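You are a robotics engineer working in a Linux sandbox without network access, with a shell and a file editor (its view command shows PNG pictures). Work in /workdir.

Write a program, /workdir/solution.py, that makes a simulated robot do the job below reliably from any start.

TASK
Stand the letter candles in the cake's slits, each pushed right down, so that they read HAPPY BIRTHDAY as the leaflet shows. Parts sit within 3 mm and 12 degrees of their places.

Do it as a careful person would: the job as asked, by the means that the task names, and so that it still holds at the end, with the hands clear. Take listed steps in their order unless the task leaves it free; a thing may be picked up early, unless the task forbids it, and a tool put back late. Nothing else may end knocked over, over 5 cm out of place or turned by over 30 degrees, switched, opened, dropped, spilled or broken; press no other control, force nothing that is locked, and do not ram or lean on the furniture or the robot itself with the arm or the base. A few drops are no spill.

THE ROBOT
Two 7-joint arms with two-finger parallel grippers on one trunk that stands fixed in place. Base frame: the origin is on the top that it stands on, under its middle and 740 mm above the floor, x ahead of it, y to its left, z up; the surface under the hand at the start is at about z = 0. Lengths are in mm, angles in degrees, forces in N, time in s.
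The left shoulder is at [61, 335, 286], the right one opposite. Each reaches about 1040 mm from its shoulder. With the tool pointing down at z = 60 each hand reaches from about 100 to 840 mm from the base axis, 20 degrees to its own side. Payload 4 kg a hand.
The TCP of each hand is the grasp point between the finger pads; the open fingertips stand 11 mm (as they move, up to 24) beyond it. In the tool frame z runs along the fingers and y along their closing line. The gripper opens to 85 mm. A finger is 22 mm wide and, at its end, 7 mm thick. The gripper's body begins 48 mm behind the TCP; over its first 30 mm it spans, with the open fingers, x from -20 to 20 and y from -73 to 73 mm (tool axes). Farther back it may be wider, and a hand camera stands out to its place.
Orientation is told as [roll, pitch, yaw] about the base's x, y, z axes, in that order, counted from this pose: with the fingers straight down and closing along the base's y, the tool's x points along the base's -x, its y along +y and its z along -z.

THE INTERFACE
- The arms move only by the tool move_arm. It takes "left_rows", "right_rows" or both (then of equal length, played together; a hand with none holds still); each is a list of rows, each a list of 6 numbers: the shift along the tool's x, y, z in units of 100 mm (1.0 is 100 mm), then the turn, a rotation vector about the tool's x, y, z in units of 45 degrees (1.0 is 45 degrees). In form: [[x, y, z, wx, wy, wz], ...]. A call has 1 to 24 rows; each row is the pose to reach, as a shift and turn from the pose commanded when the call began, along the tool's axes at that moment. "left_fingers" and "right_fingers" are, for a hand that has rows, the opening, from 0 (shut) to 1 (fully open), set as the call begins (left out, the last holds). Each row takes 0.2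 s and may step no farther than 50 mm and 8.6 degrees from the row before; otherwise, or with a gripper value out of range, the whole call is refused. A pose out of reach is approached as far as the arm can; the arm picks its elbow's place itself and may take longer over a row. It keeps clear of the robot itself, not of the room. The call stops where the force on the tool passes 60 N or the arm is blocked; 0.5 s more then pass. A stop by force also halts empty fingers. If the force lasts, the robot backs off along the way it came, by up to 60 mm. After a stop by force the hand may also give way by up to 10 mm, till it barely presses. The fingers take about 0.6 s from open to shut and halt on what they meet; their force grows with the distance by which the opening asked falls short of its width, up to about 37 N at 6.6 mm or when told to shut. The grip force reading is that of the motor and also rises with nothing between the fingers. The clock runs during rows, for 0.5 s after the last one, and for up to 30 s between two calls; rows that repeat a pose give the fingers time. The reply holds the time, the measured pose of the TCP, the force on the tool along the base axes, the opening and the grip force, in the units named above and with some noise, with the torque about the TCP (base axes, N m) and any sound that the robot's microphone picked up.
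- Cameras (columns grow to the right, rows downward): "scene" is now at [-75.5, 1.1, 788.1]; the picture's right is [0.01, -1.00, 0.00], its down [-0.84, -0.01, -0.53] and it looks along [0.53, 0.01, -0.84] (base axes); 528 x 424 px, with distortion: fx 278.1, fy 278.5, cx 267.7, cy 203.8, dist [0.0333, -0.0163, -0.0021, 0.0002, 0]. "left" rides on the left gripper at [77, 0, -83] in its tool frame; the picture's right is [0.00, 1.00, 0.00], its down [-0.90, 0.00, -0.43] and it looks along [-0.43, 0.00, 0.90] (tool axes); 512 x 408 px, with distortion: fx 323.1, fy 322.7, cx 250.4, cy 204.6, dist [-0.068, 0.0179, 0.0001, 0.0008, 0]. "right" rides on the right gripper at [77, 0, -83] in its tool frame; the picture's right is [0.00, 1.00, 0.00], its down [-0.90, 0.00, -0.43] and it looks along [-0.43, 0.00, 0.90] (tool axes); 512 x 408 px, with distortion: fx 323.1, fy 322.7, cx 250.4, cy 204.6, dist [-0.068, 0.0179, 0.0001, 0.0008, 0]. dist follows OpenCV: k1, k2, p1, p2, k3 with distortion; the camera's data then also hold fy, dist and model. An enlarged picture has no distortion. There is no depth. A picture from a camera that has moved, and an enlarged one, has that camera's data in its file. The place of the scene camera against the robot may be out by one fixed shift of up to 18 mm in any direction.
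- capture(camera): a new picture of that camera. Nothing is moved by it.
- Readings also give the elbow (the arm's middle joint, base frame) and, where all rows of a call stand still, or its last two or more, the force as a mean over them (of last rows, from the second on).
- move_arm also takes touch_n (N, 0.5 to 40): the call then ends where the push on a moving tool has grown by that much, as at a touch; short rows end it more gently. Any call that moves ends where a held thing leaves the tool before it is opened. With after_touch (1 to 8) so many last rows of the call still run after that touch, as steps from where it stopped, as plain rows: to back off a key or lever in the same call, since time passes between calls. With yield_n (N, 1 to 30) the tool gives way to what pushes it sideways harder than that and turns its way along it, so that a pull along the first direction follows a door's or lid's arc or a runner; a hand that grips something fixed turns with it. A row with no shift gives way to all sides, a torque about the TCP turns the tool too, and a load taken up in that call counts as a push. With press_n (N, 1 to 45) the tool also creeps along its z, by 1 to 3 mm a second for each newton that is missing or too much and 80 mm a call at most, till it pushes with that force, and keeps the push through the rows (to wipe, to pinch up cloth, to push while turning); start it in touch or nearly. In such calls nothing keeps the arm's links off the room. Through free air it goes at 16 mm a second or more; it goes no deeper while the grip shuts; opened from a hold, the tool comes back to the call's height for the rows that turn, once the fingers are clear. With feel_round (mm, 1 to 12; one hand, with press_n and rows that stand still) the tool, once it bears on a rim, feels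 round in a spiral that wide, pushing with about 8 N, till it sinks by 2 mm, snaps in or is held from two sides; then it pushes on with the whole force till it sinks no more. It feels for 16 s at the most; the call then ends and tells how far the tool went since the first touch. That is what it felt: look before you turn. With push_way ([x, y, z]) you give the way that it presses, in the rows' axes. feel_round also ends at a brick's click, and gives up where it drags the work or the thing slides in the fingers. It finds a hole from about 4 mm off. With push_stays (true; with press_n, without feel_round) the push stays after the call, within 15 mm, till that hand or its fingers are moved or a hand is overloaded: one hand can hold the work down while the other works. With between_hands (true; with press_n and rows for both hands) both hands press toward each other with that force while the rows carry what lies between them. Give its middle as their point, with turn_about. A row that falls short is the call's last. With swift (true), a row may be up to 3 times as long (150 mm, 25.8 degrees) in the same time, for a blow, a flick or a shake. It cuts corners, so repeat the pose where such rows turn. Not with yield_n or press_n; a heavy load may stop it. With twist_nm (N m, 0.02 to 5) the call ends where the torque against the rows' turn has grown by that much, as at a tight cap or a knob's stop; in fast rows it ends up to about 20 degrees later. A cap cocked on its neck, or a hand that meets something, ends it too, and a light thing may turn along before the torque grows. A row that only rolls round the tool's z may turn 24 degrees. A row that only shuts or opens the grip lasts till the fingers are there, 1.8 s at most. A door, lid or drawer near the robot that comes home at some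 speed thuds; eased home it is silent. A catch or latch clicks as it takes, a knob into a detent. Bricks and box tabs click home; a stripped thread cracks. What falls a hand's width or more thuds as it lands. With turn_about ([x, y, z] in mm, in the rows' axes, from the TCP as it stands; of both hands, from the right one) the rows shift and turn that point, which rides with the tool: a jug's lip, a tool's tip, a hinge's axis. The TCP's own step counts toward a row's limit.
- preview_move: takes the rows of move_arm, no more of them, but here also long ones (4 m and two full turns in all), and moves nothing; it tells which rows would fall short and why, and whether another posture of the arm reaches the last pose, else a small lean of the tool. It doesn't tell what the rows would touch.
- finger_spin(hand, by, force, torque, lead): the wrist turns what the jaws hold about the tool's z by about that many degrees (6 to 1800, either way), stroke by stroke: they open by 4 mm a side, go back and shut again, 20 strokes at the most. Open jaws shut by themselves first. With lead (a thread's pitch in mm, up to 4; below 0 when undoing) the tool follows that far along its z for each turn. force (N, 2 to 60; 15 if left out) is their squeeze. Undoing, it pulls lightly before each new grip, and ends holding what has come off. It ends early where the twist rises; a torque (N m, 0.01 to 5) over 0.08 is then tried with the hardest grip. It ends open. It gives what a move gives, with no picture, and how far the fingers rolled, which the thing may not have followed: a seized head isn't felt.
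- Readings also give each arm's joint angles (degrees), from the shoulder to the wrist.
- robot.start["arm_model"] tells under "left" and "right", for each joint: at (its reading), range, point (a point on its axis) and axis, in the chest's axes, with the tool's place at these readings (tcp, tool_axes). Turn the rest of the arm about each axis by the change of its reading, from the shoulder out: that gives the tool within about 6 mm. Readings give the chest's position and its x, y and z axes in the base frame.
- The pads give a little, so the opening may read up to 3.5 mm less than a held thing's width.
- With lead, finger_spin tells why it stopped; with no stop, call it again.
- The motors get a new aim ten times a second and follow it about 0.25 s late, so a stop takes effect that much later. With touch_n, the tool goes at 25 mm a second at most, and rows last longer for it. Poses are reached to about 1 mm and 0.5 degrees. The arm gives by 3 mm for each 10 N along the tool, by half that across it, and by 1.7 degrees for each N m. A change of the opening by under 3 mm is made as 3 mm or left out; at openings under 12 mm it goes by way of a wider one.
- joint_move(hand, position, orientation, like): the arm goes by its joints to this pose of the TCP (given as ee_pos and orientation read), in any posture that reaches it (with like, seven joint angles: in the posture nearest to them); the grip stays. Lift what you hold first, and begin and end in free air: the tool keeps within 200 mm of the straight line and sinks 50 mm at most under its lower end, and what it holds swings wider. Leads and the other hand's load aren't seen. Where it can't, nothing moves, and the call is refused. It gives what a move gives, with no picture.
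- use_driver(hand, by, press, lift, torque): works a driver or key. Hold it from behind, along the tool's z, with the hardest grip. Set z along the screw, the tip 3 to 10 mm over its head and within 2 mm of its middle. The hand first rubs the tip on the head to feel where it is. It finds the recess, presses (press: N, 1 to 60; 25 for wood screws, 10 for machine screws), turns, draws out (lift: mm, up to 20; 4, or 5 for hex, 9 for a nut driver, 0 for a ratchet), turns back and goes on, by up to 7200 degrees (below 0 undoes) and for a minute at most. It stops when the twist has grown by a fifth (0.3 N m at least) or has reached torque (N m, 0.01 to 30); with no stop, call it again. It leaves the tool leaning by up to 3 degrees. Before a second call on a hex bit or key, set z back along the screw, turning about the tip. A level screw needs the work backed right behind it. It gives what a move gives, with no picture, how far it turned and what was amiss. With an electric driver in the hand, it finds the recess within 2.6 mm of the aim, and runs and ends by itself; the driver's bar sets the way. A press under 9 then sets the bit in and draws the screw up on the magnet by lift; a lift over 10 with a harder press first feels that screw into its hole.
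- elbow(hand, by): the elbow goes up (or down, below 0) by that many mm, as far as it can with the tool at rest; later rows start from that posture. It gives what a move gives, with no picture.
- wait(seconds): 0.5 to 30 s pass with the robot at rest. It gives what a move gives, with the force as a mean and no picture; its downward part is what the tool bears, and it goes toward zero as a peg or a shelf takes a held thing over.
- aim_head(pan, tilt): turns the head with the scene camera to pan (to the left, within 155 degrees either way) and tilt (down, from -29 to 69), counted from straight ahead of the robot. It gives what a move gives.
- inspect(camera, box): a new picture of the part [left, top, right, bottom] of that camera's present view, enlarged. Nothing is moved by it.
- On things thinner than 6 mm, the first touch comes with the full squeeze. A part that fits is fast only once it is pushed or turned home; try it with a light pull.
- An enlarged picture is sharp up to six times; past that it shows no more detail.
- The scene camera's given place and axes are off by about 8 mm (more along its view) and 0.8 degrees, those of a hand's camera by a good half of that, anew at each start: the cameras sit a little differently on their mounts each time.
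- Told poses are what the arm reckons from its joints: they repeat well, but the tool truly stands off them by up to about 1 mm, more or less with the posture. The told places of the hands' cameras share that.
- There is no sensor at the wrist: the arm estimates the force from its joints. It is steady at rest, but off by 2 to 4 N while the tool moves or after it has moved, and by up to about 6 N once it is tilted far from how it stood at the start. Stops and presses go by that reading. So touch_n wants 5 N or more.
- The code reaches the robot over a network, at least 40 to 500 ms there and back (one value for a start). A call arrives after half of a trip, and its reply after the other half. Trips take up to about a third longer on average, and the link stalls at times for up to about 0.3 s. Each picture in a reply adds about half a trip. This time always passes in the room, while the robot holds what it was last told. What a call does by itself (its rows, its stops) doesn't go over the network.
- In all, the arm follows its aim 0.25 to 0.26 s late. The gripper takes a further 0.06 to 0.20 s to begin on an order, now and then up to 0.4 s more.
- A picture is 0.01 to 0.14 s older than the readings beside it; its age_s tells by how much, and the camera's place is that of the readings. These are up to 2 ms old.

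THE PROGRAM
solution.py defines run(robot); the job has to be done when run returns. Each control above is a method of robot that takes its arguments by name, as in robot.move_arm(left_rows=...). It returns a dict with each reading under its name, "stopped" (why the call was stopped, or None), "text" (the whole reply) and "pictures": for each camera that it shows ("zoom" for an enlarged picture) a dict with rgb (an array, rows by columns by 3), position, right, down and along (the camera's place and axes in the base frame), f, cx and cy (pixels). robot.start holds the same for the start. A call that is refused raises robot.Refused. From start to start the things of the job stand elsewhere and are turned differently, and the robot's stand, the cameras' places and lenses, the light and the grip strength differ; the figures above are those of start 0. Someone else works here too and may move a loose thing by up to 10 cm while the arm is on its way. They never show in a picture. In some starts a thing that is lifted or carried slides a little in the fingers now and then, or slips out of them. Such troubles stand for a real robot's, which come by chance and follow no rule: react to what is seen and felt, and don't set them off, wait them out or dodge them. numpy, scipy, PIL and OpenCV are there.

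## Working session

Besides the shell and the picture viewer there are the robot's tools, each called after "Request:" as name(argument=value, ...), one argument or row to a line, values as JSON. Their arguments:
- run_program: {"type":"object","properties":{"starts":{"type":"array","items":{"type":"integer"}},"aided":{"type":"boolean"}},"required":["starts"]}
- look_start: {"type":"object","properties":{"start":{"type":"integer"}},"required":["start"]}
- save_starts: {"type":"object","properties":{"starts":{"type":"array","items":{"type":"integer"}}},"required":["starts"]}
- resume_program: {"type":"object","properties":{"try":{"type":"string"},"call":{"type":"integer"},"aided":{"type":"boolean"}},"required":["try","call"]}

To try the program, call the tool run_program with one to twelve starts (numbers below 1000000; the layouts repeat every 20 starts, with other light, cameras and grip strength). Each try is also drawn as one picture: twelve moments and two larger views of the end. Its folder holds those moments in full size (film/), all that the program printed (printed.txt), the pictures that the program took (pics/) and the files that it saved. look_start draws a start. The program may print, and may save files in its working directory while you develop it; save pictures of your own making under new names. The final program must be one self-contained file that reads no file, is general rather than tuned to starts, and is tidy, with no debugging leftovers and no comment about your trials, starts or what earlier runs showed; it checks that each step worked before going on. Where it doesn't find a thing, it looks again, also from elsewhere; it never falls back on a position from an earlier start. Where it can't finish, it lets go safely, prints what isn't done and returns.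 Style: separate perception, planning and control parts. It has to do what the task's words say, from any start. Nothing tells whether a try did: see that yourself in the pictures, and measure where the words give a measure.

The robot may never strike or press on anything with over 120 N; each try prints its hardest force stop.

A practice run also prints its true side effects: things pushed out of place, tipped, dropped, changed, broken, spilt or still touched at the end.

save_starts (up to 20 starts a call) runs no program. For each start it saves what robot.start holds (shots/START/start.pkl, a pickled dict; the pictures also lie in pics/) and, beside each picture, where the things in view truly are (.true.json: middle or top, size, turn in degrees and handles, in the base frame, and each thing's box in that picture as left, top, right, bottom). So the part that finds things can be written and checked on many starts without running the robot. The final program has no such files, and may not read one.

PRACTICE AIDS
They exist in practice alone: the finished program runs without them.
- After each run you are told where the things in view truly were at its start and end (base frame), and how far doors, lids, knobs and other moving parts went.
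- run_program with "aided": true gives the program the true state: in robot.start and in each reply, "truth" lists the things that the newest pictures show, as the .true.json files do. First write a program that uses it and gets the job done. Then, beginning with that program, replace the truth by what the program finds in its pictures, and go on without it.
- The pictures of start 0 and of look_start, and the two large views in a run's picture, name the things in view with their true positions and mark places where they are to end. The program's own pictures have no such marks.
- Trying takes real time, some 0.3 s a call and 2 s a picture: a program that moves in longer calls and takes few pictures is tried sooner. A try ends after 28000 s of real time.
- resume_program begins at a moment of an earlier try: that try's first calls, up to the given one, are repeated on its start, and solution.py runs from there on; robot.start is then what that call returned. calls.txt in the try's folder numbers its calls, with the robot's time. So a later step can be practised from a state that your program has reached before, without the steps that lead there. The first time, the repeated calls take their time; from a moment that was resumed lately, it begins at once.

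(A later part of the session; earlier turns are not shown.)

```bash
cd /workdir && cat src/e_job.py
```

```text
# ================================================================ control: the job

PICK_OPENING, RELEASE_GAP = 26, 14
CLEAR_HEIGHT = 38  # above a grip, the fingers are clear of the letter
PUSH_PAST = 0.9  # how far past its seat a candle is aimed, so that its foot comes to bear
TOUCH, SEATING_TOUCH = 5, 3  # with short rows, these stay under the 7 N that dent a cake
RUB = 9  # a spike may rub this hard on its way down a slit
SEARCH = [(0, 0), (0, 1.2), (0, -1.2), (2.5, 0), (-2.5, 0), (5, 0), (-5, 0)]  # where round a slit a spike is tried
ROUNDS, RESCUES = 20, 4  # how often the scene is looked at afresh, and a letter is picked off the ground, at most


@dataclass(eq=False)
class Load:
    """A candle in the fingers, the pose to put it down at, and the (view, pose) pair of how it sat there at first."""
    move: Move
    grip: np.ndarray
    home: np.ndarray
    reference: tuple = None
    attempts: int = 0


class Job:
    def __init__(self, robot):
        self.body = Body(robot)
        self.eyes = Eyes(self.body)
        self.calibrated, self.cake, self.load = False, None, None
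        self.slits, self.stock = [None] * len(WORDS), []
        self.vacant = None  # the pose that the latest candle was taken from
        self.astray = []  # candles that are lost or have fallen over, where they were last known to be
        self.misses = []  # candles that a closer look didn't bear out
        self.failures, self.finger_offsets = Counter(), {hand: [] for hand in SIDE}

    # ---- looking

    def spot_cake(self):
        """Searches for the cake; gives the camera that saw it, its view and the pose seen."""
        doubt = 6 if self.calibrated else 36
        for camera in self.eyes.lookouts():
            for guess in rough_cakes(self.eyes.look(camera))[:1]:
                view = self.eyes.zoom(camera, guess[:3, 3], 180)
                fits = [find_cake(view, guess @ upright(0, 0, 0, way), 24, doubt) for way in (0, 180)]
                seen, counts = max(fits, key=lambda fit: fit[1].sum())
                if np.sum(counts >= 3) >= 11:
                    sunk = self.calibrated and seen[2, 3] < CAKE_TOP - 1.2
                    self.cake = seen if sunk else level_cake(view, seen)
                    return camera, view, seen
        raise Setback("the cake is not to be seen")

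    def calibrate(self):
        """Learns how each camera sits, from the rings on the cake."""
        _, _, before = self.spot_cake()
        for hand in SIDE:
            arm, views = self.body.use(hand), []
            for pose in calibration_poses(hand, self.cake):
                arm.rest_at(pose, opening=PICK_OPENING)
                views.append(self.eyes.look(hand))
            seen, counts = zip(*(find_cake(view, self.cake, 50, 21) for view in views))
            if min(map(sum, counts)) < 80:
                raise Setback(f"the {hand} camera doesn't find the cake")
            cake = self.cake = self.eyes.learn(hand, views, seen, self.cake, cake_known=False)
        camera, view, after = self.spot_cake()
        if camera == "scene":
            if gap(before, after)[0] > 8:
                raise Setback("the cake has moved")
            self.eyes.learn(camera, [view], [after], cake, cake_known=True)
        self.calibrated = True

    def unfinished(self):
        return [slit for slit, candle in enumerate(self.slits) if not is_seated(candle, slit)]

    def missing(self):
        """The letters that are still needed but nowhere to be found."""
        known = filter(None, [*self.stock, *self.astray, self.load and self.load.move.candle])
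        return Counter(WORDS[slit] for slit in self.unfinished()) - Counter(candle.letter for candle in known)

    def examine(self, slit):
        """What stands in a slit, seen from close by and square to its row, where no neighbour hides it."""
        hands = [hand for hand, arm in self.body.arms.items() if not arm.gripping]
        hand, pose = plan_face_view(seat_pose(self.cake, slit), hands)
        self.body.use(hand).rest_at(pose)
        cake, counts = refine_cake(self.eyes.look(hand), self.cake)
        if counts.sum() < 30:
            raise Setback("the cake is not where it was")
        return read_slit(self.eyes.zoom(hand, apply(seat_pose(cake, slit), (0, 0, 22)), 42), cake, slit)

    def survey(self):
        """Finds the cake, what stands in its slits, and the candles that are still needed."""
        if self.load and not (arm := self.body.arms[self.load.move.hand]).gripping:
            self.astray.append(Candle(self.load.move.candle.letter, frame(arm.pose[:3, 3])))
            self.load = None
        _, view, _ = self.spot_cake()
        for slit, known in enumerate(self.slits):
            seen = read_slit(view, self.cake, slit)
            if (seen or known) and not (is_seated(seen, slit) and is_seated(known, slit)):
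                self.slits[slit] = self.examine(slit)
        self.stock = [self.slits[slit] for slit in self.unfinished() if self.slits[slit]]
        lookouts = self.eyes.lookouts()
        while self.missing() and (camera := next(lookouts, None)):
            for block in find_blocks(self.eyes.look(camera), self.cake):
                found = find_standing(self.eyes.zoom(camera, block[:3, 3], 125), block)
                self.stock = distinct(self.stock + [candle for candle in found if not self.is_false(candle)])
                if not self.missing():
                    break

    def is_false(self, candle):
        """Whether what looks like a standing candle is known to be a fallen one, or was twice not borne out."""
        def alike(others, reach):
            return sum(other.letter == candle.letter and gap(other.pose, candle.pose)[0] < reach for other in others)
        return alike([other for other in self.astray if other.fallen], 30) or alike(self.misses, 12) >= 2

    def sight(self, hand, candle, span):
        """A closer look at a standing candle."""
        seen = fit_standing(self.eyes.zoom(hand, apply(candle.pose, (0, 0, 16)), 28 + span), candle, span)
        shift, angle = gap(seen.pose, candle.pose)
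        if seen.quality < 0.5 or shift > span + 8 or angle > span + 8:
            self.misses.append(candle)
            raise Setback(f"the {candle.letter} is not where it stood")
        return seen

    def find_fallen(self, lost):
        """A candle that went astray if it has fallen over, else None."""
        letter, lost_at = lost.letter, lost.pose[:3, 3]
        seated = [Candle(letter, seat_pose(self.cake, slit)) for slit, candle in enumerate(self.slits)
                  if is_seated(candle, slit) and candle.letter == letter]
        studied = []
        for camera in self.eyes.lookouts():
            views = [without(view, seated) for view in self.eyes.sweep_table(camera)]
            spots = [place for view in views for place in fallen_spots(view, letter, self.cake)]
            for place in sorted(spots, key=lambda place: apart(place, lost_at)):
                if apart(place, lost_at) < 220 and len(studied) < 8 and all(apart(place, p) > 20 for p in studied):
                    studied.append(place)
                    hand, poses = plan_views_round(place)
                    views = [without(self.eyes.zoom_from(hand, pose, place, 60), seated) for pose in poses]
                    candle = fit_fallen(views, letter, place)
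                    if candle.quality > 0.58 and candle.fallen:
                        return candle
        return None

    # ---- handling

    def grasp(self, arm, move):
        """Shuts the fingers on a candle's faces, after two closer looks; gives the load."""
        candle = self.sight(move.hand, move.candle, 9)
        arm.glide(candle.pose @ raised(move.grip, CLEAR_HEIGHT), opening=PICK_OPENING)
        candle = self.sight(move.hand, candle, 3)
        goal = candle.pose @ move.grip
        arm.follow([goal], touch_n=RUB)
        if gap(arm.pose, goal)[0] > 3:
            raise Setback(f"the fingers met something above the {candle.letter}")
        arm.close(THICKNESS - 2, THICKNESS + 2)
        grip = move.grip @ twist(untwist(inverse(goal) @ arm.pose) * (1, 0, 1, 0, 1, 0))
        return Load(Move(candle, move.slit, move.hand, move.grip), grip, candle.pose)

    def pick(self, move):
        """Takes a standing candle and lifts it out."""
        arm = self.body.use(move.hand)
        arm.travel(move.candle.pose @ move.grip)
        self.load = self.grasp(arm, move)
        self.vacant = self.load.home
        self.stock.remove(move.candle)
        self.slits = [None if other is move.candle else other for other in self.slits]
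        arm.glide(raised(arm.aim, 14))
        self.load.reference = self.view_load(arm)
        arm.glide(raised(arm.aim, 16), aloft(arm.aim))

    def hand_over(self, holder):
        """Passes a load that is held by its spike to the other hand."""
        taker, letter = self.body.arms[OTHER[holder.hand]], self.load.move.candle.letter
        level, tilted = offer_poses(holder.hand)
        holder.travel(level)
        holder.glide(tilted)
        candle = Candle(letter, holder.pose @ inverse(self.load.grip))
        move = plan_move(self.cake, self.slits, [candle], taker.hand, self.failures, [taker.hand])
        if not move:
            raise Setback(f"the {taker.hand} hand can't take the {letter} to its slit")
        taker.travel(candle.pose @ raised(move.grip, 110))
        try:
            self.load = replace(self.grasp(taker, move), home=self.vacant)
        except Setback:
            taker.follow([candle.pose @ raised(move.grip, 110)])
            raise
        holder.open(PICK_OPENING)
        holder.glide(holder.aim @ frame((0, 0, -80)))
        self.load.reference = self.view_load(taker)

    def rescue(self, candle):
        """Lifts a fallen candle: by its spike for the other hand to take, else to lay it down where there is room."""
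        self.body.park()
        blocks = find_blocks(self.eyes.look("scene"), self.cake)[:2]
        self.stock = [other for other in self.stock if not self.is_false(other)]
        standing = [seat_pose(self.cake, slit) for slit, other in enumerate(self.slits) if other]
        move, opening = plan_rescue(candle, tops(self.cake, blocks, standing + [other.pose for other in self.stock]))
        if not move:
            raise Setback(f"there is no room to take the fallen {candle.letter}")
        arm, goal = self.body.use(move.hand), candle.pose @ move.grip
        arm.travel(goal)
        arm.glide(goal @ frame((0, 0, -45)), opening=opening)
        arm.follow([goal], step=1.3, touch_n=TOUCH)
        if gap(arm.pose, goal)[0] > 3.5:
            raise Setback(f"the fingers can't get at the fallen {candle.letter}")
        arm.close(EMPTY, opening - 2)
        self.astray.remove(candle)
        self.load = Load(move, inverse(candle.pose) @ arm.pose, plan_lay_down(move, blocks))
        arm.glide(aloft(arm.aim))
        if apply(move.grip, (0, 0, FINGERTIPS))[2] < 0:
            self.hand_over(arm)

    def recover(self, lost):
        """Looks for a candle that went astray, and takes it up if it has fallen over."""
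        self.failures[lost.letter] += 1
        wanted = any(WORDS[slit] == lost.letter for slit in self.unfinished())
        candle = wanted and self.find_fallen(lost)
        self.astray.remove(lost)
        if candle:
            self.astray.append(candle)
            self.rescue(candle)

    def view_load(self, arm):
        """A close view of the load with the pose that it should have; notes where the fingers are seen."""
        view = self.eyes.zoom(arm.hand, apply(arm.pose @ inverse(self.load.grip), (0, 0, 14)), 26)
        self.finger_offsets[arm.hand].append(finger_offset(view, arm.pose))
        return view, arm.pose @ inverse(self.load.grip)

    def lower_into(self, arm, seat):
        """Feels for the slit and pushes the load down in it; tells whether its spike went in."""
        load, now = self.load, self.view_load(arm)
        slide = measure_slide(load.move.candle.letter, load.reference or now, now)
        grip = frame(-slide) @ load.grip @ frame((0, -np.median(self.finger_offsets[arm.hand]), 0))
        for aside in SEARCH:
            goal = seat @ frame((*aside, 0)) @ grip
            arm.glide(raised(goal, SPIKE + 5))
            if arm.follow([raised(goal, SPIKE - 5)], step=0.5, touch_n=TOUCH):
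                arm.follow([raised(goal, 2.5)], step=1.3, touch_n=RUB)
                arm.follow([raised(goal, -PUSH_PAST)], step=0.3, touch_n=SEATING_TOUCH)
                return True
        return False

    def let_go(self, arm):
        arm.open(arm.reading("finger_gap") + RELEASE_GAP)
        self.load = None
        arm.glide(raised(arm.aim, CLEAR_HEIGHT))

    def deliver(self):
        """Carries the load to its slit, pushes it right down and lets go."""
        load, slit = self.load, self.load.move.slit
        arm = self.body.use(load.move.hand)
        load.attempts += 1
        arm.travel(seat_pose(self.cake, slit) @ load.grip)
        cake, counts = refine_cake(self.eyes.look(arm.hand), self.cake)
        if counts[slit] < 10:
            raise Setback(f"the slit for the {WORDS[slit]} is not where it was")
        self.cake = cake
        arm.glide(*(raised(seat_pose(cake, slit) @ load.grip, height) for height in (62, 35)))
        cake, counts = refine_cake(self.eyes.look(arm.hand), cake)
        seat = seat_pose(cake if counts.sum() > 40 else self.cake, slit)
        if not self.lower_into(arm, seat):
            raise Setback(f"the {WORDS[slit]} didn't enter its slit")
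        self.let_go(arm)
        candle = fit_in_slit(self.eyes.zoom(arm.hand, apply(seat, (0, 0, 18)), 36), WORDS[slit], seat)
        if candle.quality < 0.4 or gap(candle.pose, seat)[0] > 6:
            self.astray.append(candle)
            raise Setback(f"the {WORDS[slit]} doesn't look seated")
        self.slits[slit] = Candle(candle.letter, seat, candle.quality)

    def put_down(self):
        """Lowers a load that can't go into its slit to its home, and lets go."""
        load = self.load
        arm, left = self.body.use(load.move.hand), Candle(load.move.candle.letter, load.home)
        arm.travel(load.home @ load.grip)
        arm.glide(*(raised(load.home @ load.grip, height) for height in (62, 35)))
        if left.fallen:
            arm.follow([load.home @ load.grip], step=1.3, touch_n=TOUCH)
        if left.fallen or not self.lower_into(arm, load.home):
            self.astray.append(left)
        self.let_go(arm)

    def deliverable(self):
        """Whether the load's slit is free, within reach and still worth a try."""
        move = self.load.move
        return (move.slit is not None and not self.slits[move.slit] and self.load.attempts < 2
                and best_swivel(move.hand, seat_pose(self.cake, move.slit) @ move.grip)[0] < OUT_OF_REACH)

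    def work(self):
        """Moves candles into slits for as long as there are both; tells whether it did anything."""
        lost = next((candle for candle in self.astray if self.failures[candle.letter] < RESCUES), None)
        busy = bool(self.load or lost)
        if lost and not self.load:
            self.recover(lost)
        if self.load:
            if not self.deliverable():
                self.put_down()
                return True
            self.deliver()
        while move := plan_move(self.cake, self.slits, self.stock, self.body.active, self.failures):
            busy, choice = True, (move.candle.letter, move.hand, np.sign(move.grip[0, 0]))
            self.failures[choice] += 1
            self.pick(move)
            self.deliver()
            self.failures[choice] -= 1
        return busy

    def finish(self):
        """Leaves the hands empty and clear, and tells what isn't done."""
        try:
            if self.load and self.body.arms[self.load.move.hand].gripping:
                self.put_down()
            self.body.park()
        except Setback as setback:
            print(f"The hands may not be clear: {setback}.")
        left = ", ".join(f"{WORDS[slit]} (slit {slit + 1})" for slit in self.unfinished())
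        print(f"Not done: {left}." if left else "All candles are seated: HAPPY BIRTHDAY.")


def run(robot):
    job = Job(robot)
    for _ in range(ROUNDS):
        try:
            if not job.calibrated:
                job.calibrate()
            job.survey()
            if not job.work():
                break
        except (Setback, ValueError, cv2.error) as setback:  # the last two: a fit that has nothing to go by
            print(f"Looking again: {setback}.")
    job.finish()
```

```bash
cd /workdir && cat src/a_geom.py src/a3_geom.py src/b1_view.py src/b2_cake.py src/b3_candle.py
```

```text
"""Stands the letter candles in the cake's slits so that they read HAPPY BIRTHDAY.

Lengths are in mm, angles in degrees, forces in N. A pose is a 4 x 4 matrix in the base frame.
The cake's frame lies in the middle of its top, with x along the writing and y away from the reader.
A candle's frame lies where its spike leaves the slit, with z up and x to the reader's right.
"""
import functools
import itertools
from collections import Counter
from dataclasses import dataclass, replace

import cv2
import numpy as np
from scipy.optimize import least_squares
from scipy.spatial.transform import Rotation

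# ================================================================ the things of the job

WORDS = "HAPPYBIRTHDAY"
STEPS = [(0, 1), (2, 3, 4), (5, 6, 7), (8, 9, 10), (11, 12)]  # the leaflet's steps, as slit numbers
SLITS = np.array([[30.0 * (i - 2), 32.0] for i in range(5)] + [[30.0 * (i - 3.5), -32.0] for i in range(8)])
CAKE_TOP, SEAT_HEIGHT = 62.5, 1.1
CAKE_SIZE, BOARD_SIZE = np.array([274.0, 156.0]), np.array([320.0, 200.0])
RING = np.array([8.35, 6.4])  # half axes of the cream ring round a slit
BLOCK_TOP, BLOCK_SIZE = 27.8, np.array([190.0, 140.0])
THICKNESS, SPIKE = 8.0, 20.0
FRONT_X = 370.0  # the leaflets stand beyond this and beyond the cake's board


# ================================================================ geometry

SIDE = {"left": 1, "right": -1}
OTHER = {"left": "right", "right": "left"}
TOOL_DOWN = np.diag([-1.0, 1.0, -1.0])


def frame(position=(0, 0, 0), rotation=np.eye(3)):
    pose = np.eye(4)
    pose[:3, 3], pose[:3, :3] = position, rotation
    return pose


def turn(axis, degrees):
    c, s = np.cos(np.radians(degrees)), np.sin(np.radians(degrees))
    i, j = {"x": (1, 2), "y": (2, 0), "z": (0, 1)}[axis]
    rotation = np.eye(3)
    rotation[i, i] = rotation[j, j] = c
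    rotation[i, j], rotation[j, i] = -s, s
    return rotation


def upright(x, y, z, yaw):
    return frame((x, y, z), turn("z", yaw))


WORKPLACE, WORKPLACE_SIZE = upright(340, 0, 0, 0), (520, 1240)  # the part of the table that is searched


def twist(values):
    """The pose for a shift and a rotation vector."""
    return frame(values[:3], Rotation.from_rotvec(values[3:6], degrees=True).as_matrix())


def untwist(pose):
    return np.r_[pose[:3, 3], Rotation.from_matrix(pose[:3, :3]).as_rotvec(degrees=True)]


def inverse(pose):
    return frame(-pose[:3, :3].T @ pose[:3, 3], pose[:3, :3].T)


def apply(pose, points):
    return np.asarray(points, float) @ pose[:3, :3].T + pose[:3, 3]


def raised(pose, by):
    return frame((0, 0, by)) @ pose


def gap(a, b):
    """The distance and the angle between two poses."""
    step = untwist(inverse(a) @ b)
    return np.linalg.norm(step[:3]), np.linalg.norm(step[3:])


def apart(a, b):
    """The level distance between two points."""
    return np.hypot(*(a - b)[:2])


def yaw_of(pose):
    return np.degrees(np.arctan2(pose[1, 0], pose[0, 0]))


def wrap(degrees):
    return (degrees + 180) % 360 - 180


def within(pose, size, points):
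    """Whether points lie over the rectangle of that size round a pose."""
    return np.all(np.abs(apply(inverse(pose), points)[..., :2]) < np.asarray(size) / 2, -1)


def plane_grid(plane, width, height, step):
    x, y = (step * np.arange(-round(side / 2 / step), round(side / 2 / step) + 1) for side in (width, height))
    x, y = np.meshgrid(x, y)
    return apply(plane, np.stack([x, y, 0 * x], -1))


def seat_pose(cake, slit):
    """The pose of a candle that is pushed right down in that slit."""
    return cake @ frame((*SLITS[slit], SEAT_HEIGHT))


# ================================================================ perception: cameras

class View:
    """A picture with its camera model; `mount` corrects the camera's told pose, `gain` its colour cast."""

    def __init__(self, picture, mount=np.eye(4), gain=np.ones(3)):
        u, _, v = np.linalg.svd(np.c_[picture["right"], picture["down"], picture["along"]])
        self.told = frame(picture["position"], u @ v)
        self.pose = self.told @ mount
        self.rgb = np.asarray(picture["rgb"], np.float32) * np.float32(gain)
        self.focal = np.array([picture["f"], picture.get("fy", picture["f"])])
        self.centre = np.array([picture["cx"], picture["cy"]])
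        self.dist = np.array(picture.get("dist", np.zeros(5)), float)
        self.size = np.array(self.rgb.shape[1::-1])

    def project(self, points):
        local = (np.asarray(points, float) - self.pose[:3, 3]) @ self.pose[:3, :3]
        depth = np.maximum(local[..., 2], 1.0)
        x, y = local[..., 0] / depth, local[..., 1] / depth
        k1, k2, p1, p2, _ = self.dist
        r = np.minimum(x * x + y * y, 2.5)
        g = 1 + r * (k1 + k2 * r)
        u = x * g + 2 * p1 * x * y + p2 * (r + 2 * x * x)
        v = y * g + p1 * (r + 2 * y * y) + 2 * p2 * x * y
        return np.stack([u, v], -1) * self.focal + self.centre

    def locate(self, pixel, height):
        """The point at that height which the pixel shows."""
        flat = cv2.undistortPoints(np.array([[(pixel - self.centre) / self.focal]]), np.eye(3), self.dist)
        ray = self.pose[:3, :3] @ np.r_[flat.ravel(), 1]
        return self.pose[:3, 3] + ray * (height - self.pose[2, 3]) / ray[2]

    def scale(self, point):
        """Pixels to the millimetre at that point."""
        return self.focal[0] / max(apply(inverse(self.pose), point)[2], 1.0)

    def sees(self, points, margin=2):
        pixels = self.project(points)
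        return np.all((pixels >= margin) & (pixels <= self.size - 1 - margin), -1)

    def sample(self, image, points):
        return cv2.remap(image, self.project(points).astype(np.float32), None, cv2.INTER_LINEAR)

    def box(self, centre, radius):
        """The part of the picture that holds a ball of that radius."""
        corners = self.project(centre + radius * np.r_[self.pose[:3, :2].T, -self.pose[:3, :2].T])
        low = np.clip(corners.min(0), 0, self.size - 24)
        return np.r_[low, np.clip(corners.max(0), low + 24, self.size)].astype(int).tolist()


def membership(rgb, colour):
    """How surely each pixel has that colour, from 0 to 1."""
    hue, leeway, palest, fullest, darkest = colour
    h, s, v = cv2.split(cv2.cvtColor(np.float32(rgb), cv2.COLOR_RGB2HSV))
    margins = [(leeway - np.abs(wrap(h - hue))) / 5, (s - palest) / 0.1, (fullest - s) / 0.1, (v - darkest) / 16]
    return np.clip(0.5 + np.min(margins, 0), 0, 1)


def sweep(height, step, score):
    """The peaks, best first, of a score that is worked out on level grids of all turns over the workplace."""
    peaks = []
    for yaw in range(-180, 0, 4):
        grid = plane_grid(WORKPLACE @ upright(0, 0, height, yaw), 1500, 1500, step)
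        scores, inside = score(grid), within(WORKPLACE, WORKPLACE_SIZE, grid)
        best = inside & (scores > 0.5 * scores[inside].max()) & (scores == cv2.dilate(scores, np.ones((31, 31))))
        peaks += [(value, upright(*place, yaw)) for value, place in zip(scores[best], grid[best])]
    return [pose for _, pose in sorted(peaks, key=lambda peak: -peak[0])]


# ================================================================ perception: the cake

RING_SAMPLES = 24


def ring_distance(flat):
    """Distance from a piped ring's centre line, for points told from the middle of its slit."""
    radius = np.linalg.norm(flat / RING, axis=-1) + 1e-9
    return (radius - 1) * radius / (np.linalg.norm(flat / RING ** 2, axis=-1) + 1e-9)


@functools.cache
def cake_template(step):
    """The cake's top from above: a cream border and a cream ring round each slit."""
    flat = plane_grid(np.eye(4), *CAKE_SIZE, step)[..., :2]
    border = np.any(np.abs(flat) > CAKE_SIZE / 2 - 10, -1)
    blur = 0.7 + 0.5 * step
    rings = np.exp(-(np.abs(ring_distance(flat[..., None, :] - SLITS)).min(-1) / blur) ** 2) * 1.2 / blur
    return np.float32(border + rings)


def rough_cakes(view):
    """Poses at which a view shows a dark chocolate top with a cream border, best first."""
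    step, smooth = 4.0, cv2.GaussianBlur(view.rgb, (0, 0), 0.7)
    chocolate = membership(smooth, CHOCOLATE) * np.clip((120 - smooth.max(-1)) / 30, 0, 1)
    inner = within(np.eye(4), CAKE_SIZE - 20, plane_grid(np.eye(4), *CAKE_SIZE, step))
    parts = ((chocolate, inner / np.sum(inner)), (membership(smooth, CREAM), ~inner / np.sum(~inner)))
    return sweep(CAKE_TOP, step, lambda grid: np.prod(
        [cv2.filter2D(view.sample(colour, grid), -1, part) for colour, part in parts], 0))


def match_cake(view, guesses, span, step):
    """Slides each guess by up to `span`; gives the pose that looks most like the cake."""
    green = cv2.GaussianBlur(view.rgb[..., 1], (0, 0), 0.7)
    kernel = np.ones((2 * round(8 / step) + 1,) * 2, np.uint8)
    results = []
    for guess in guesses:
        top = view.sample(green, plane_grid(guess, *(CAKE_SIZE + 2 * span), step))
        cream = cv2.morphologyEx(top, cv2.MORPH_TOPHAT, kernel) + np.float32(1e-3) * top
        likeness = cv2.matchTemplate(cream, cake_template(step), cv2.TM_CCOEFF_NORMED)
        _, best, _, place = cv2.minMaxLoc(likeness)
        shift = (np.array(place) - (np.array(likeness.shape[::-1]) - 1) / 2) * step
        results.append((best, guess @ frame((*shift, 0))))
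    return max(results, key=lambda result: result[0])[1]


def ring_points(view, cake, reach):
    """Camera rays to the cream rings, searched within `reach` of where they should be, and their slits."""
    angles = np.linspace(0, 2 * np.pi, RING_SAMPLES, endpoint=False)
    unit = np.c_[np.cos(angles), np.sin(angles)]
    normal = unit / RING / np.linalg.norm(unit / RING, axis=1)[:, None]
    step, flank = 0.25, 7
    offsets = np.arange(-reach - step * flank, reach + step * flank + 1e-6, step)
    flat = SLITS[:, None, None] + (unit * RING)[None, :, None] + normal[None, :, None] * offsets[:, None]
    points = apply(cake, np.pad(flat.reshape(-1, len(offsets), 2), ((0, 0), (0, 0), (0, 1))))
    colour = cv2.GaussianBlur(view.sample(view.rgb, points), (5, 1), 1.0)
    green = colour[..., 1]
    ridge = green[:, flank:-flank] - np.maximum(green[:, :-2 * flank], green[:, 2 * flank:])
    rows, peak, height = np.arange(len(green)), ridge.argmax(1) + flank, ridge.max(1)
    r, g, b = colour[rows, peak].T + 1
    good = (height > np.maximum(0.2 * g, 10)) & (r > 0.9 * g) & (r < 1.6 * g) & (b > 0.4 * g) & (b < g)
    good &= view.sees(points[:, 0]) & view.sees(points[:, -1])
    near = peak[:, None] + np.arange(-flank, flank + 1)
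    weight = np.clip(green[rows[:, None], near] - (g - 1 - 0.6 * height)[:, None], 0, None) + 1e-6
    found = np.einsum("ij,ijk->ik", weight / weight.sum(1)[:, None], points[rows[:, None], near])
    return apply(inverse(view.pose), found[good]), rows[good] // RING_SAMPLES


def ring_errors(camera, cake, rays, slits):
    local = inverse(cake) @ camera
    rays = rays @ local[:3, :3].T
    return ring_distance((local[:3, 3] - rays * (local[2, 3] / rays[:, 2:]))[:, :2] - SLITS[slits])


def refine_cake(view, cake, free_height=False):
    """Fits the cake's pose to its rings; gives it with the number of points of each ring that agree."""
    for reach in (3.0, 2.0, 1.0):
        rays, slits = ring_points(view, cake, reach)
        if len(rays) < 12:
            return cake, np.zeros(len(SLITS), int)

        def errors(p):
            prior = [p[2] * (0.05 if free_height else 100), p[3] * 0.5]
            return np.r_[ring_errors(view.pose, cake @ upright(*p), rays, slits), prior]
        fit = least_squares(errors, np.zeros(4), loss="cauchy", f_scale=0.3 * reach)
        cake = cake @ upright(*fit.x)
    return cake, np.bincount(slits[np.abs(fit.fun[:-2]) < 0.4], minlength=len(SLITS))


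def find_cake(view, guess, span, doubt):
    """The cake near a guess, for a camera whose height is off by up to `doubt`; also its ring point counts."""
    def variants(pose, angles, heights):
        pixel = view.project(pose[:3, 3])
        return [upright(*view.locate(pixel, pose[2, 3] + height), yaw_of(pose) + angle)
                for angle in angles for height in heights]
    cake = match_cake(view, variants(guess, (-3, 0, 3), np.linspace(-doubt, doubt, 7)), span, 2.0)
    cake = match_cake(view, variants(cake, range(-2, 3), np.linspace(-doubt, doubt, 3) / 6), 4, 1.0)
    return refine_cake(view, cake, free_height=True)


def level_cake(view, cake):
    """The cake's pose moved along the line of sight to its known height."""
    return upright(*view.locate(view.project(cake[:3, 3]), CAKE_TOP), yaw_of(cake))


def calibrate(views, seen, cake, spread, cake_known):
    """The mount that makes all views agree on one cake; gives it, that cake and the worst view's misfit."""
    rings = [ring_points(view, pose, 1.5) for view, pose in zip(views, seen)]
    priors = np.r_[np.full(3, 0.5 / spread), np.full(3, 0.5 / 0.7), np.full(3, 100.0 * cake_known)]

    def misfits(p):
        moved = cake @ upright(p[6], p[7], 0, p[8])
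        return [ring_errors(view.told @ twist(p), moved, *ring) for view, ring in zip(views, rings)]

    def offsets(p):
        moved = cake @ upright(p[6], p[7], 0, p[8])
        corners = np.c_[SLITS[[0, 4, 5, 12]], np.zeros(4)]
        return np.r_[np.ravel([apply(view.told @ twist(p) @ inverse(view.pose) @ pose, corners) - apply(moved, corners)
                               for view, pose in zip(views, seen)]), p * priors]
    start = least_squares(offsets, np.zeros(9)).x
    p = least_squares(lambda p: np.r_[np.concatenate(misfits(p)), p * priors], start, loss="soft_l1", f_scale=0.3).x
    return twist(p), cake @ upright(p[6], p[7], 0, p[8]), max(np.median(np.abs(misfit)) for misfit in misfits(p))


def colour_gain(views, cakes):
    """Channel gains that bring the cream border to its true colour."""
    flat = plane_grid(np.eye(4), *(CAKE_SIZE - 4), 1.0)
    border = flat[np.any(np.abs(flat[..., :2]) > CAKE_SIZE / 2 - 8, -1)][None]
    colours = np.concatenate([view.sample(view.rgb, apply(cake, border))[view.sees(apply(cake, border))]
                              for view, cake in zip(views, cakes)])
    return CREAM_RGB / np.median(colours[colours[:, 1] > np.median(colours[:, 1]) * 0.95], 0)


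# ================================================================ perception: the candles

@functools.cache
def prism(letter):
    """Corners of a letter's two faces, and the corner numbers of its faces and of its sides."""
    loops = OUTLINES[letter]
    flat = np.concatenate(loops)
    corners = np.concatenate([np.insert(flat, 1, y, axis=1) for y in (-THICKNESS / 2, THICKNESS / 2)])
    face = np.split(np.arange(len(flat)), np.cumsum([len(loop) for loop in loops])[:-1])
    edges = np.concatenate([np.c_[loop, np.roll(loop, 1)] for loop in face])
    return corners, [face, [loop + len(flat) for loop in face]], np.c_[edges, edges[:, ::-1] + len(flat)]


def silhouette(pixels, letter, shape):
    _, faces, sides = prism(letter)
    pixels = np.round(16 * np.clip(pixels, -4000, 4000)).astype(np.int32)
    mask = np.zeros(shape, np.uint8)
    for face in faces:
        cv2.fillPoly(mask, [pixels[loop] for loop in face], 1, shift=4)
    for side in pixels[sides]:
        cv2.fillConvexPoly(mask, side, 1, shift=4)
    return mask


def wax(rgb, letter):
    """How surely each pixel is that letter's wax. Grey is a weak sign of white wax: the table has it too."""
    sure = membership(rgb, COLOURS[letter])
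    if letter == "D":
        bright, bluish = rgb.max(-1) - 135, rgb[..., 2] / (rgb[..., 0] + 1) - 1
        sure *= np.clip(0.62 + bright / 50, 0.62, 1) * np.clip(1 - 12 * bluish, 0.6, 1)
    return sure


class Patch:
    """The surroundings of one candle in a view, at three pixels to the millimetre."""

    def __init__(self, view, letter, pose, radius):
        self.view, self.letter = view, letter
        middle = apply(pose, (0, 0, 16))
        self.scale = 3 / view.scale(middle)
        size = 6 * radius
        self.corner = view.project(middle) - size / 2 / self.scale
        warp = np.c_[np.eye(2), -self.corner] * self.scale
        smooth = cv2.GaussianBlur(view.rgb, (0, 0), max(0.5, 0.6 / self.scale))
        self.wax = wax(cv2.warpAffine(smooth, warp, (size, size)), letter)
        self.evidence = np.float32(2 * self.wax - 1)

    def mask(self, pose):
        pixels = self.view.project(apply(pose, prism(self.letter)[0]))
        return silhouette((pixels - self.corner) * self.scale, self.letter, self.wax.shape)

    def fill(self, pose):
        """How well wax fills the outline, from -1 to 1."""
        return cv2.mean(self.evidence, self.mask(pose))[0]

    def score(self, pose):
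        mask = self.mask(pose)
        return cv2.mean(self.evidence, mask)[0] * cv2.countNonZero(mask)

    def overlap(self, pose):
        """Shared area over joint area, of the outline and of the wax close to it."""
        mask = self.mask(pose)
        near = cv2.dilate(mask, np.ones((19, 19), np.uint8)) * np.clip(self.evidence * 3, 0, 1) ** 4
        return float(np.sum(mask * (self.wax > 0.5)) / max(np.sum(np.maximum(mask, near)), 1))


def climb(score, pose, moves, steps=(2, 1, 0.5, 0.25)):
    """Pattern search from a pose along the given twists (in its own axes) and their pairs."""
    moves = np.array(moves, float)
    pairs = [a + sign * b for a, b in itertools.combinations(moves, 2) for sign in (1, -1)]
    best = score(pose)
    for step in steps:
        tries = [twist(sign * step * move) for move in [*moves, *pairs] for sign in (1, -1)]
        for _ in range(12):
            before = best
            for change in tries:
                value = score(pose @ change)
                if value > best:
                    best, pose = value, pose @ change
            if best == before:
                break
    return best, pose
```

```bash
cd /workdir && cat src/b4_edges.py src/b5_find.py src/b6_fallen.py; cut -c1-140 src/a2_letters.py | head -40
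```

```text
@functools.cache
def wire(letter):
    """Points along all edges of a letter, with the edges' directions."""
    corners, _, sides = prism(letter)
    points, directions = [], []
    for a, b in corners[np.r_[sides[:, :2], sides[:, 2:], sides[:, ::3]]]:
        count = max(1, round(np.linalg.norm(b - a) / 1.3))
        points += [a + (b - a) * (k + 1) / (count + 1) for k in range(count)]
        directions += [(b - a) / np.linalg.norm(b - a)] * count
    return np.array(points), np.array(directions)


@functools.cache
def solid(letter):
    """Where the letter's face has wax: ten cells to the millimetre, from x = -20 and z = -5."""
    cells = np.zeros((400, 400), np.uint8)
    cv2.fillPoly(cells, [np.int32(np.round(10 * (np.array(loop) + (20, 5)))) for loop in OUTLINES[letter]], 1)
    return cv2.erode(cells, np.ones((3, 3), np.uint8)) > 0


def in_wax(letter, points):
    cells = np.int32(np.clip(10 * (points[..., ::2] + (20, 5)), 0, 399))
    return solid(letter)[cells[..., 1], cells[..., 0]] & (np.abs(points[..., 1]) < THICKNESS / 2 - 0.1)


class Edges:
    """Scores poses close to a given one by the contrast along the letter's visible edges."""

    def __init__(self, view, letter, pose):
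        points, directions = wire(letter)
        rays = apply(inverse(pose), view.pose[:3, 3]) - points
        rays /= np.linalg.norm(rays, axis=1)[:, None]
        keep = ~np.any(in_wax(letter, points[:, None] + rays[:, None] * np.arange(0.5, 36, 0.5)[:, None]), 1)
        self.view, self.points = view, points[keep]
        along = view.project(apply(pose, self.points + directions[keep])) - view.project(apply(pose, self.points))
        self.weights = np.linalg.norm(along, axis=1) + 1e-6
        self.normals = along[:, ::-1] * (1, -1) / self.weights[:, None]
        self.weights /= self.weights.sum()
        scale = view.scale(pose[:3, 3])
        shade = cv2.GaussianBlur(np.log(view.rgb + 20), (0, 0), max(0.7, 0.3 * scale))
        self.slopes = [cv2.Sobel(shade, cv2.CV_32F, *order, scale=scale / 8) for order in ((1, 0), (0, 1))]

    def score(self, pose):
        points = apply(pose, self.points)[None]
        x, y = (self.view.sample(slope, points)[0] for slope in self.slopes)
        contrast = np.linalg.norm(x * self.normals[:, :1] + y * self.normals[:, 1:], axis=1)
        return float(self.weights @ (contrast / (contrast + 0.4)))


def cross_edges(view, pose):
    """The contrast of the edges that run across a held letter's side."""
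    scale = view.scale(pose[:3, 3])
    shade = cv2.GaussianBlur(np.log(view.rgb + 20), (0, 0), sigmaX=1.2 * scale, sigmaY=0.3 * scale)
    contrast = np.linalg.norm(cv2.Sobel(shade, cv2.CV_32F, 0, 1, scale=scale / 8), axis=2)
    return contrast / (contrast + 0.5)


def measure_slide(letter, before, after):
    """How far a held candle slid across the line of sight between two (view, expected pose) pairs."""
    middle = np.array([0, 0, 16.0])
    eye = apply(inverse(before[1]), before[0].pose[:3, 3]) * (1, 0, 1)
    sight = (middle - eye) / np.linalg.norm(middle - eye)
    across, rays = np.cross(sight, (0, 1, 0)), prism(letter)[0] - eye
    extent = rays @ across / (rays @ sight) * np.linalg.norm(middle - eye)
    places, shifts = np.arange(extent.min() - 1, extent.max() + 1, 0.15), np.arange(-7, 7.1, 0.2)
    profiles = [view.sample(cross_edges(view, pose), apply(pose, middle + np.add.outer(by, places)[..., None] * across))
                for (view, pose), by in ((before, [0]), (after, shifts))]
    first, others = (profile - profile.mean(1, keepdims=True) for profile in profiles)
    likeness = others @ first[0] / (np.linalg.norm(others, axis=1) * np.linalg.norm(first) + 1e-6)
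    best = np.argmax(likeness - 0.03 * np.abs(shifts))
    return across * shifts[best] * (likeness[best] > 0.55)


def finger_offset(view, tool):
    """Where along the tool's y a hand's camera sees the middle between its shut fingers."""
    step, reach = 0.05, 40
    pads = plane_grid(tool @ frame((11, 0, 9), turn("y", 90)), 16, 28, step)[:, ::10]
    profile = cv2.GaussianBlur(np.log(view.sample(view.rgb, pads) + 10).mean(1)[None], (0, 0), 3)[0]
    contrast = np.linalg.norm(np.gradient(profile, axis=0), axis=1)
    contrast /= contrast + 0.01
    windows = np.lib.stride_tricks.sliding_window_view(contrast, len(contrast) - 2 * reach)
    return step * (np.argmax(np.sum(windows * windows[:, ::-1], 1)) - reach)


# ================================================================ perception: finding the candles

ON_A_TOP = [(1, 0, 0, 0, 0, 0), (0, 1, 0, 0, 0, 0), (0, 0, 0, 0, 0, 4)]


@dataclass(eq=False)
class Candle:
    letter: str
    pose: np.ndarray
    quality: float = 0.0

    @property
    def fallen(self):
        return self.pose[2, 2] < 0.95


def fit_standing(view, candle, span):
    """A standing candle fitted anew within `span` of where it should be: by its outline, then by its edges."""
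    patch = Patch(view, candle.letter, candle.pose, 24 + span)
    shifts = np.arange(-span, span + 1, 3)
    start = max((candle.pose @ frame((x, y, 0)) for x in shifts for y in shifts), key=patch.score)
    rough = climb(patch.score, start, ON_A_TOP)[1]
    edges = Edges(view, candle.letter, rough)
    fits = [climb(edges.score, rough @ frame((x, 0, 0)), ON_A_TOP, (0.5, 0.25, 0.12)) for x in (0, -1.5, 1.5, -3, 3)]
    return Candle(candle.letter, max(fits, key=lambda fit: fit[0])[1], patch.overlap(rough))


def fit_in_slit(view, letter, seat):
    """That letter fitted to a slit, at whatever height it may stand in it."""
    patch = Patch(view, letter, raised(seat, 6), 34)
    pose = raised(seat, max(range(-2, 19), key=lambda height: patch.fill(raised(seat, height)) - 0.01 * abs(height)))
    if patch.overlap(pose) > 0.3:
        pose = max((raised(pose, by) for by in np.arange(-3, 3.1, 0.25)), key=Edges(view, letter, pose).score)
    return Candle(letter, pose, patch.overlap(pose))


def read_slit(view, cake, slit):
    """The candle that stands in a slit, or None."""
    for letter in dict.fromkeys(WORDS[slit] + WORDS):
        candle = fit_in_slit(view, letter, seat_pose(cake, slit))
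        if candle.quality > (0.55 if letter == WORDS[slit] else 0.7):
            return candle
    return None


def wax_spots(view, letter, height):
    """Places, at that height, of the candle-sized spots of a letter's colour."""
    sure = wax(cv2.GaussianBlur(view.rgb, (0, 0), 0.8), letter)
    spots = cv2.morphologyEx(np.uint8(sure > 0.7), cv2.MORPH_CLOSE, np.ones((3, 3), np.uint8))
    _, _, stats, middles = cv2.connectedComponentsWithStats(spots)
    for (_, _, width, tall, area), pixel in zip(stats[1:], middles[1:]):
        place = view.locate(pixel, height)
        size = 1 / view.scale(place)
        if 40 < area * size ** 2 < 1000 and max(width, tall) * size < 55:
            yield place


def find_blocks(view, cake):
    """What may be the wooden blocks, best first: wood-coloured rectangles with other colours round them."""
    step = 4.0
    wood = membership(cv2.GaussianBlur(view.rgb, (0, 0), 0.7), WOOD)
    inner = within(np.eye(4), BLOCK_SIZE + 6, plane_grid(np.eye(4), *(BLOCK_SIZE + 70), step))
    contrast = inner / np.sum(inner) - 2 * ~inner / np.sum(~inner)
    blocks = []
    for pose in sweep(BLOCK_TOP, step, lambda grid: cv2.filter2D(
            view.sample(wood, grid) * ~within(cake, BOARD_SIZE, grid), -1, contrast)):
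        if all(gap(pose, block)[0] > 130 for block in blocks):
            blocks.append(pose)
    return blocks[:4]


def distinct(candles):
    """Of candles that claim the same place, the one that fits best."""
    kept = []
    for candle in sorted(candles, key=lambda candle: -candle.quality):
        if all(gap(candle.pose, other.pose)[0] > 22 for other in kept):
            kept.append(candle)
    return kept


def on_wood(view, pose):
    """Whether wood shows round a candle's foot."""
    ground = plane_grid(pose, 36, 36, 2.0)
    return membership(view.sample(view.rgb, ground), WOOD).mean() > 0.3


def find_standing(view, block):
    """The candles that stand in a block. A letter that hardly shows which way it faces follows its neighbours."""
    found = []
    for letter in COLOURS:
        for place in wax_spots(view, letter, BLOCK_TOP + 20):
            if within(block, BLOCK_SIZE - 10, place):
                guesses = [upright(*place[:2], BLOCK_TOP, yaw_of(block) + way) for way in (0, 180)]
                patch = Patch(view, letter, guesses[0], 32)
                (front, facing), (back, averted) = (climb(patch.score, guess, ON_A_TOP[:2]) for guess in guesses)
                quality = patch.overlap(facing if front > back else averted)
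                lead = (front - back) / max(front, back, 1) * (letter in "PBRD")
                if quality > 0.5 and on_wood(view, facing) and view.sees(apply(facing, prism(letter)[0])).all():
                    found.append((letter, facing, averted, quality, lead))
    custom = 0.1 * np.sign(0.03 + sum(fit[-1] for fit in found))
    return distinct([Candle(letter, facing if lead + custom > 0 else averted, quality)
                     for letter, facing, averted, quality, lead in found])


# ================================================================ perception: a fallen candle

ANY_WAY = np.diag([1, 1, 1, 4, 4, 4])
ALONG_SPIKE = np.array([[(0, 0, z) for z in np.linspace(-2, 2 - SPIKE, 17)]])


def without(view, candles):
    """The view with these candles blacked out."""
    for candle in candles:
        corners = apply(candle.pose, prism(candle.letter)[0])
        if view.sees(corners).any():
            margin = np.ones((3 + 2 * int(1.5 * view.scale(corners[0])),) * 2, np.uint8)
            view.rgb[cv2.dilate(silhouette(view.project(corners), candle.letter, view.rgb.shape[:2]), margin) > 0] = 0
    return view


def wax_middle(views, letter, place):
    """The point near a place at which all views show the most of that letter's wax."""
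    grid = place + np.mgrid[-30:31:2, -30:31:2, -40:41:2].reshape(3, 31 * 31, -1).transpose(1, 2, 0)
    shares = [view.sample(cv2.GaussianBlur(wax(view.rgb, letter) ** 3, (0, 0), 7 * view.scale(place)), grid)
              for view in views]
    return grid.reshape(-1, 3)[np.argmax(np.prod(shares, 0))]


def pale_streaks(view, place):
    """How much each pixel looks like a white spike: colourless, and lighter than what lies to either side."""
    scale = view.scale(place)
    pale = cv2.GaussianBlur(view.rgb.min(-1), (0, 0), 0.4 * scale)
    lead = cv2.morphologyEx(pale, cv2.MORPH_TOPHAT, np.ones((int(9 * scale),) * 2, np.uint8)) / (pale + 20)
    colourless = np.clip((view.rgb.min(-1) / (view.rgb.max(-1) + 1) - 0.7) / 0.12, 0, 1)
    return cv2.GaussianBlur(np.clip(lead / 0.25, 0, 1) * colourless, (0, 0), 1.2 * scale)


def fit_fallen(views, letter, place):
    """A candle that lies any way up near a place, fitted to views from several sides."""
    middle, foot = wax_middle(views, letter, place), frame((0, 0, -16))
    patches = [Patch(view, letter, frame(middle) @ foot, 32) for view in views]
    streaks = [pale_streaks(view, middle) for view in views]

    def score(centre):
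        spike = apply(centre @ foot, ALONG_SPIKE)
        return sum(patch.score(centre @ foot) + 1200 * patch.view.sample(streak, spike).mean()
                   for patch, streak in zip(patches, streaks))
    guesses = sorted((frame(middle, way) for way in Rotation.random(2000, 0).as_matrix()), key=score, reverse=True)
    rough = max((climb(score, guess, ANY_WAY, (2,)) for guess in guesses[:10]), key=lambda fit: fit[0])[1]
    flips = [rough @ frame(rotation=turn(axis, 180)) for axis in "xyz"]
    centre = max((climb(score, guess, ANY_WAY) for guess in [rough, *flips]), key=lambda fit: fit[0])[1]
    edges = [Edges(view, letter, centre @ foot) for view in views]
    centre = climb(lambda pose: sum(edge.score(pose @ foot) for edge in edges) + score(pose) / 12000,
                   centre, ANY_WAY, (1, 0.5, 0.25))[1]
    return Candle(letter, centre @ foot, float(np.median([patch.overlap(centre @ foot) for patch in patches])))


def fallen_spots(view, letter, cake):
    """Where a view shows that letter's colour on the cake or round it, short of the leaflets behind."""
    back = max(FRONT_X, cake[0, 3] + np.abs(cake[0, :2]) @ BOARD_SIZE / 2) + 15
    on_top = [place for place in wax_spots(view, letter, CAKE_TOP + 8) if within(cake, CAKE_SIZE, place)]
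    beside = [place for place in wax_spots(view, letter, 18) if not within(cake, CAKE_SIZE, place)]
    return [place for place in on_top + beside if 120 < place[0] < back]


def mirrored(half):
    return half + [(-x, z) for x, z in reversed(half)]


# Outlines of the letters, then of their holes: x to the reader's right of the spike, z above the foot.
OUTLINES = {
    "H": [mirrored([(5.3, 13), (5.3, 2), (10.5, 2), (10.5, 30), (5.3, 30), (5.3, 18.2)])],
    "A": [mirrored([(3.9, 7.8), (5.5, 2), (10.7, 2), (3.1, 30)])],
    "Y": [mirrored([(2.6, 2), (2.6, 14.8), (11.5, 28), (8.8, 30), (6.7, 30), (0.1, 20)])],
    "I": [mirrored([(7.5, 2), (7.5, 7), (2.6, 7), (2.6, 25), (7.5, 25), (7.5, 30)])],
    "T": [mirrored([(2.6, 2), (2.6, 25), (10.5, 25), (10.5, 30)])],
    "P": [[(-10.5, 2), (-5.3, 2), (-5.3, 11.8), (1.8, 11.8), (7.6, 14.5), (10.2, 21), (7.5, 27.5), (2, 30),
           (-10.5, 30)],
          [(-5.3, 17), (2, 17), (4.6, 21), (2, 25), (-5.3, 25)]],
    "B": [[(-10.5, 2), (2, 2), (8, 4.3), (10.4, 10.5), (8.2, 16.5), (7, 18), (8.3, 22.5), (6.2, 28), (0.5, 30),
           (-10.5, 30)]],
    "R": [[(-10.5, 2), (-5.3, 2), (-5.3, 13), (-1, 13), (5.4, 2), (11.3, 2), (4.5, 14), (7.3, 15.6), (9.6, 22),
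           (7.3, 28), (1.7, 30), (-10.5, 30)]],
    "D": [[(-10.5, 2), (-3, 2), (6.4, 5.8), (10.6, 16), (6.4, 26.2), (-3, 30), (-10.5, 30)],
          [(-5.3, 7), (2.5, 10), (5, 16), (2.5, 22), (-5.3, 25)]],
}

# Wax colours: hue and its leeway in degrees, least and most saturation, least brightness.
COLOURS = {
    "H": (3, 12, 0.47, 1.1, 40), "A": (27, 8, 0.62, 1.1, 55), "P": (50, 10, 0.55, 1.1, 45),
    "Y": (110, 35, 0.28, 1.1, 28), "T": (175, 22, 0.30, 1.1, 35), "B": (218, 20, 0.40, 1.1, 35),
    "I": (275, 30, 0.26, 1.1, 32), "R": (338, 19, 0.24, 0.58, 52), "D": (0, 360, -0.1, 0.19, 58),
}
WOOD, CHOCOLATE, CREAM = (27, 20, 0.22, 0.62, 25), (10, 24, 0.12, 0.75, 0), (46, 16, 0.14, 0.48, 60)
CREAM_RGB = np.array([143.0, 135.0, 103.0])
```

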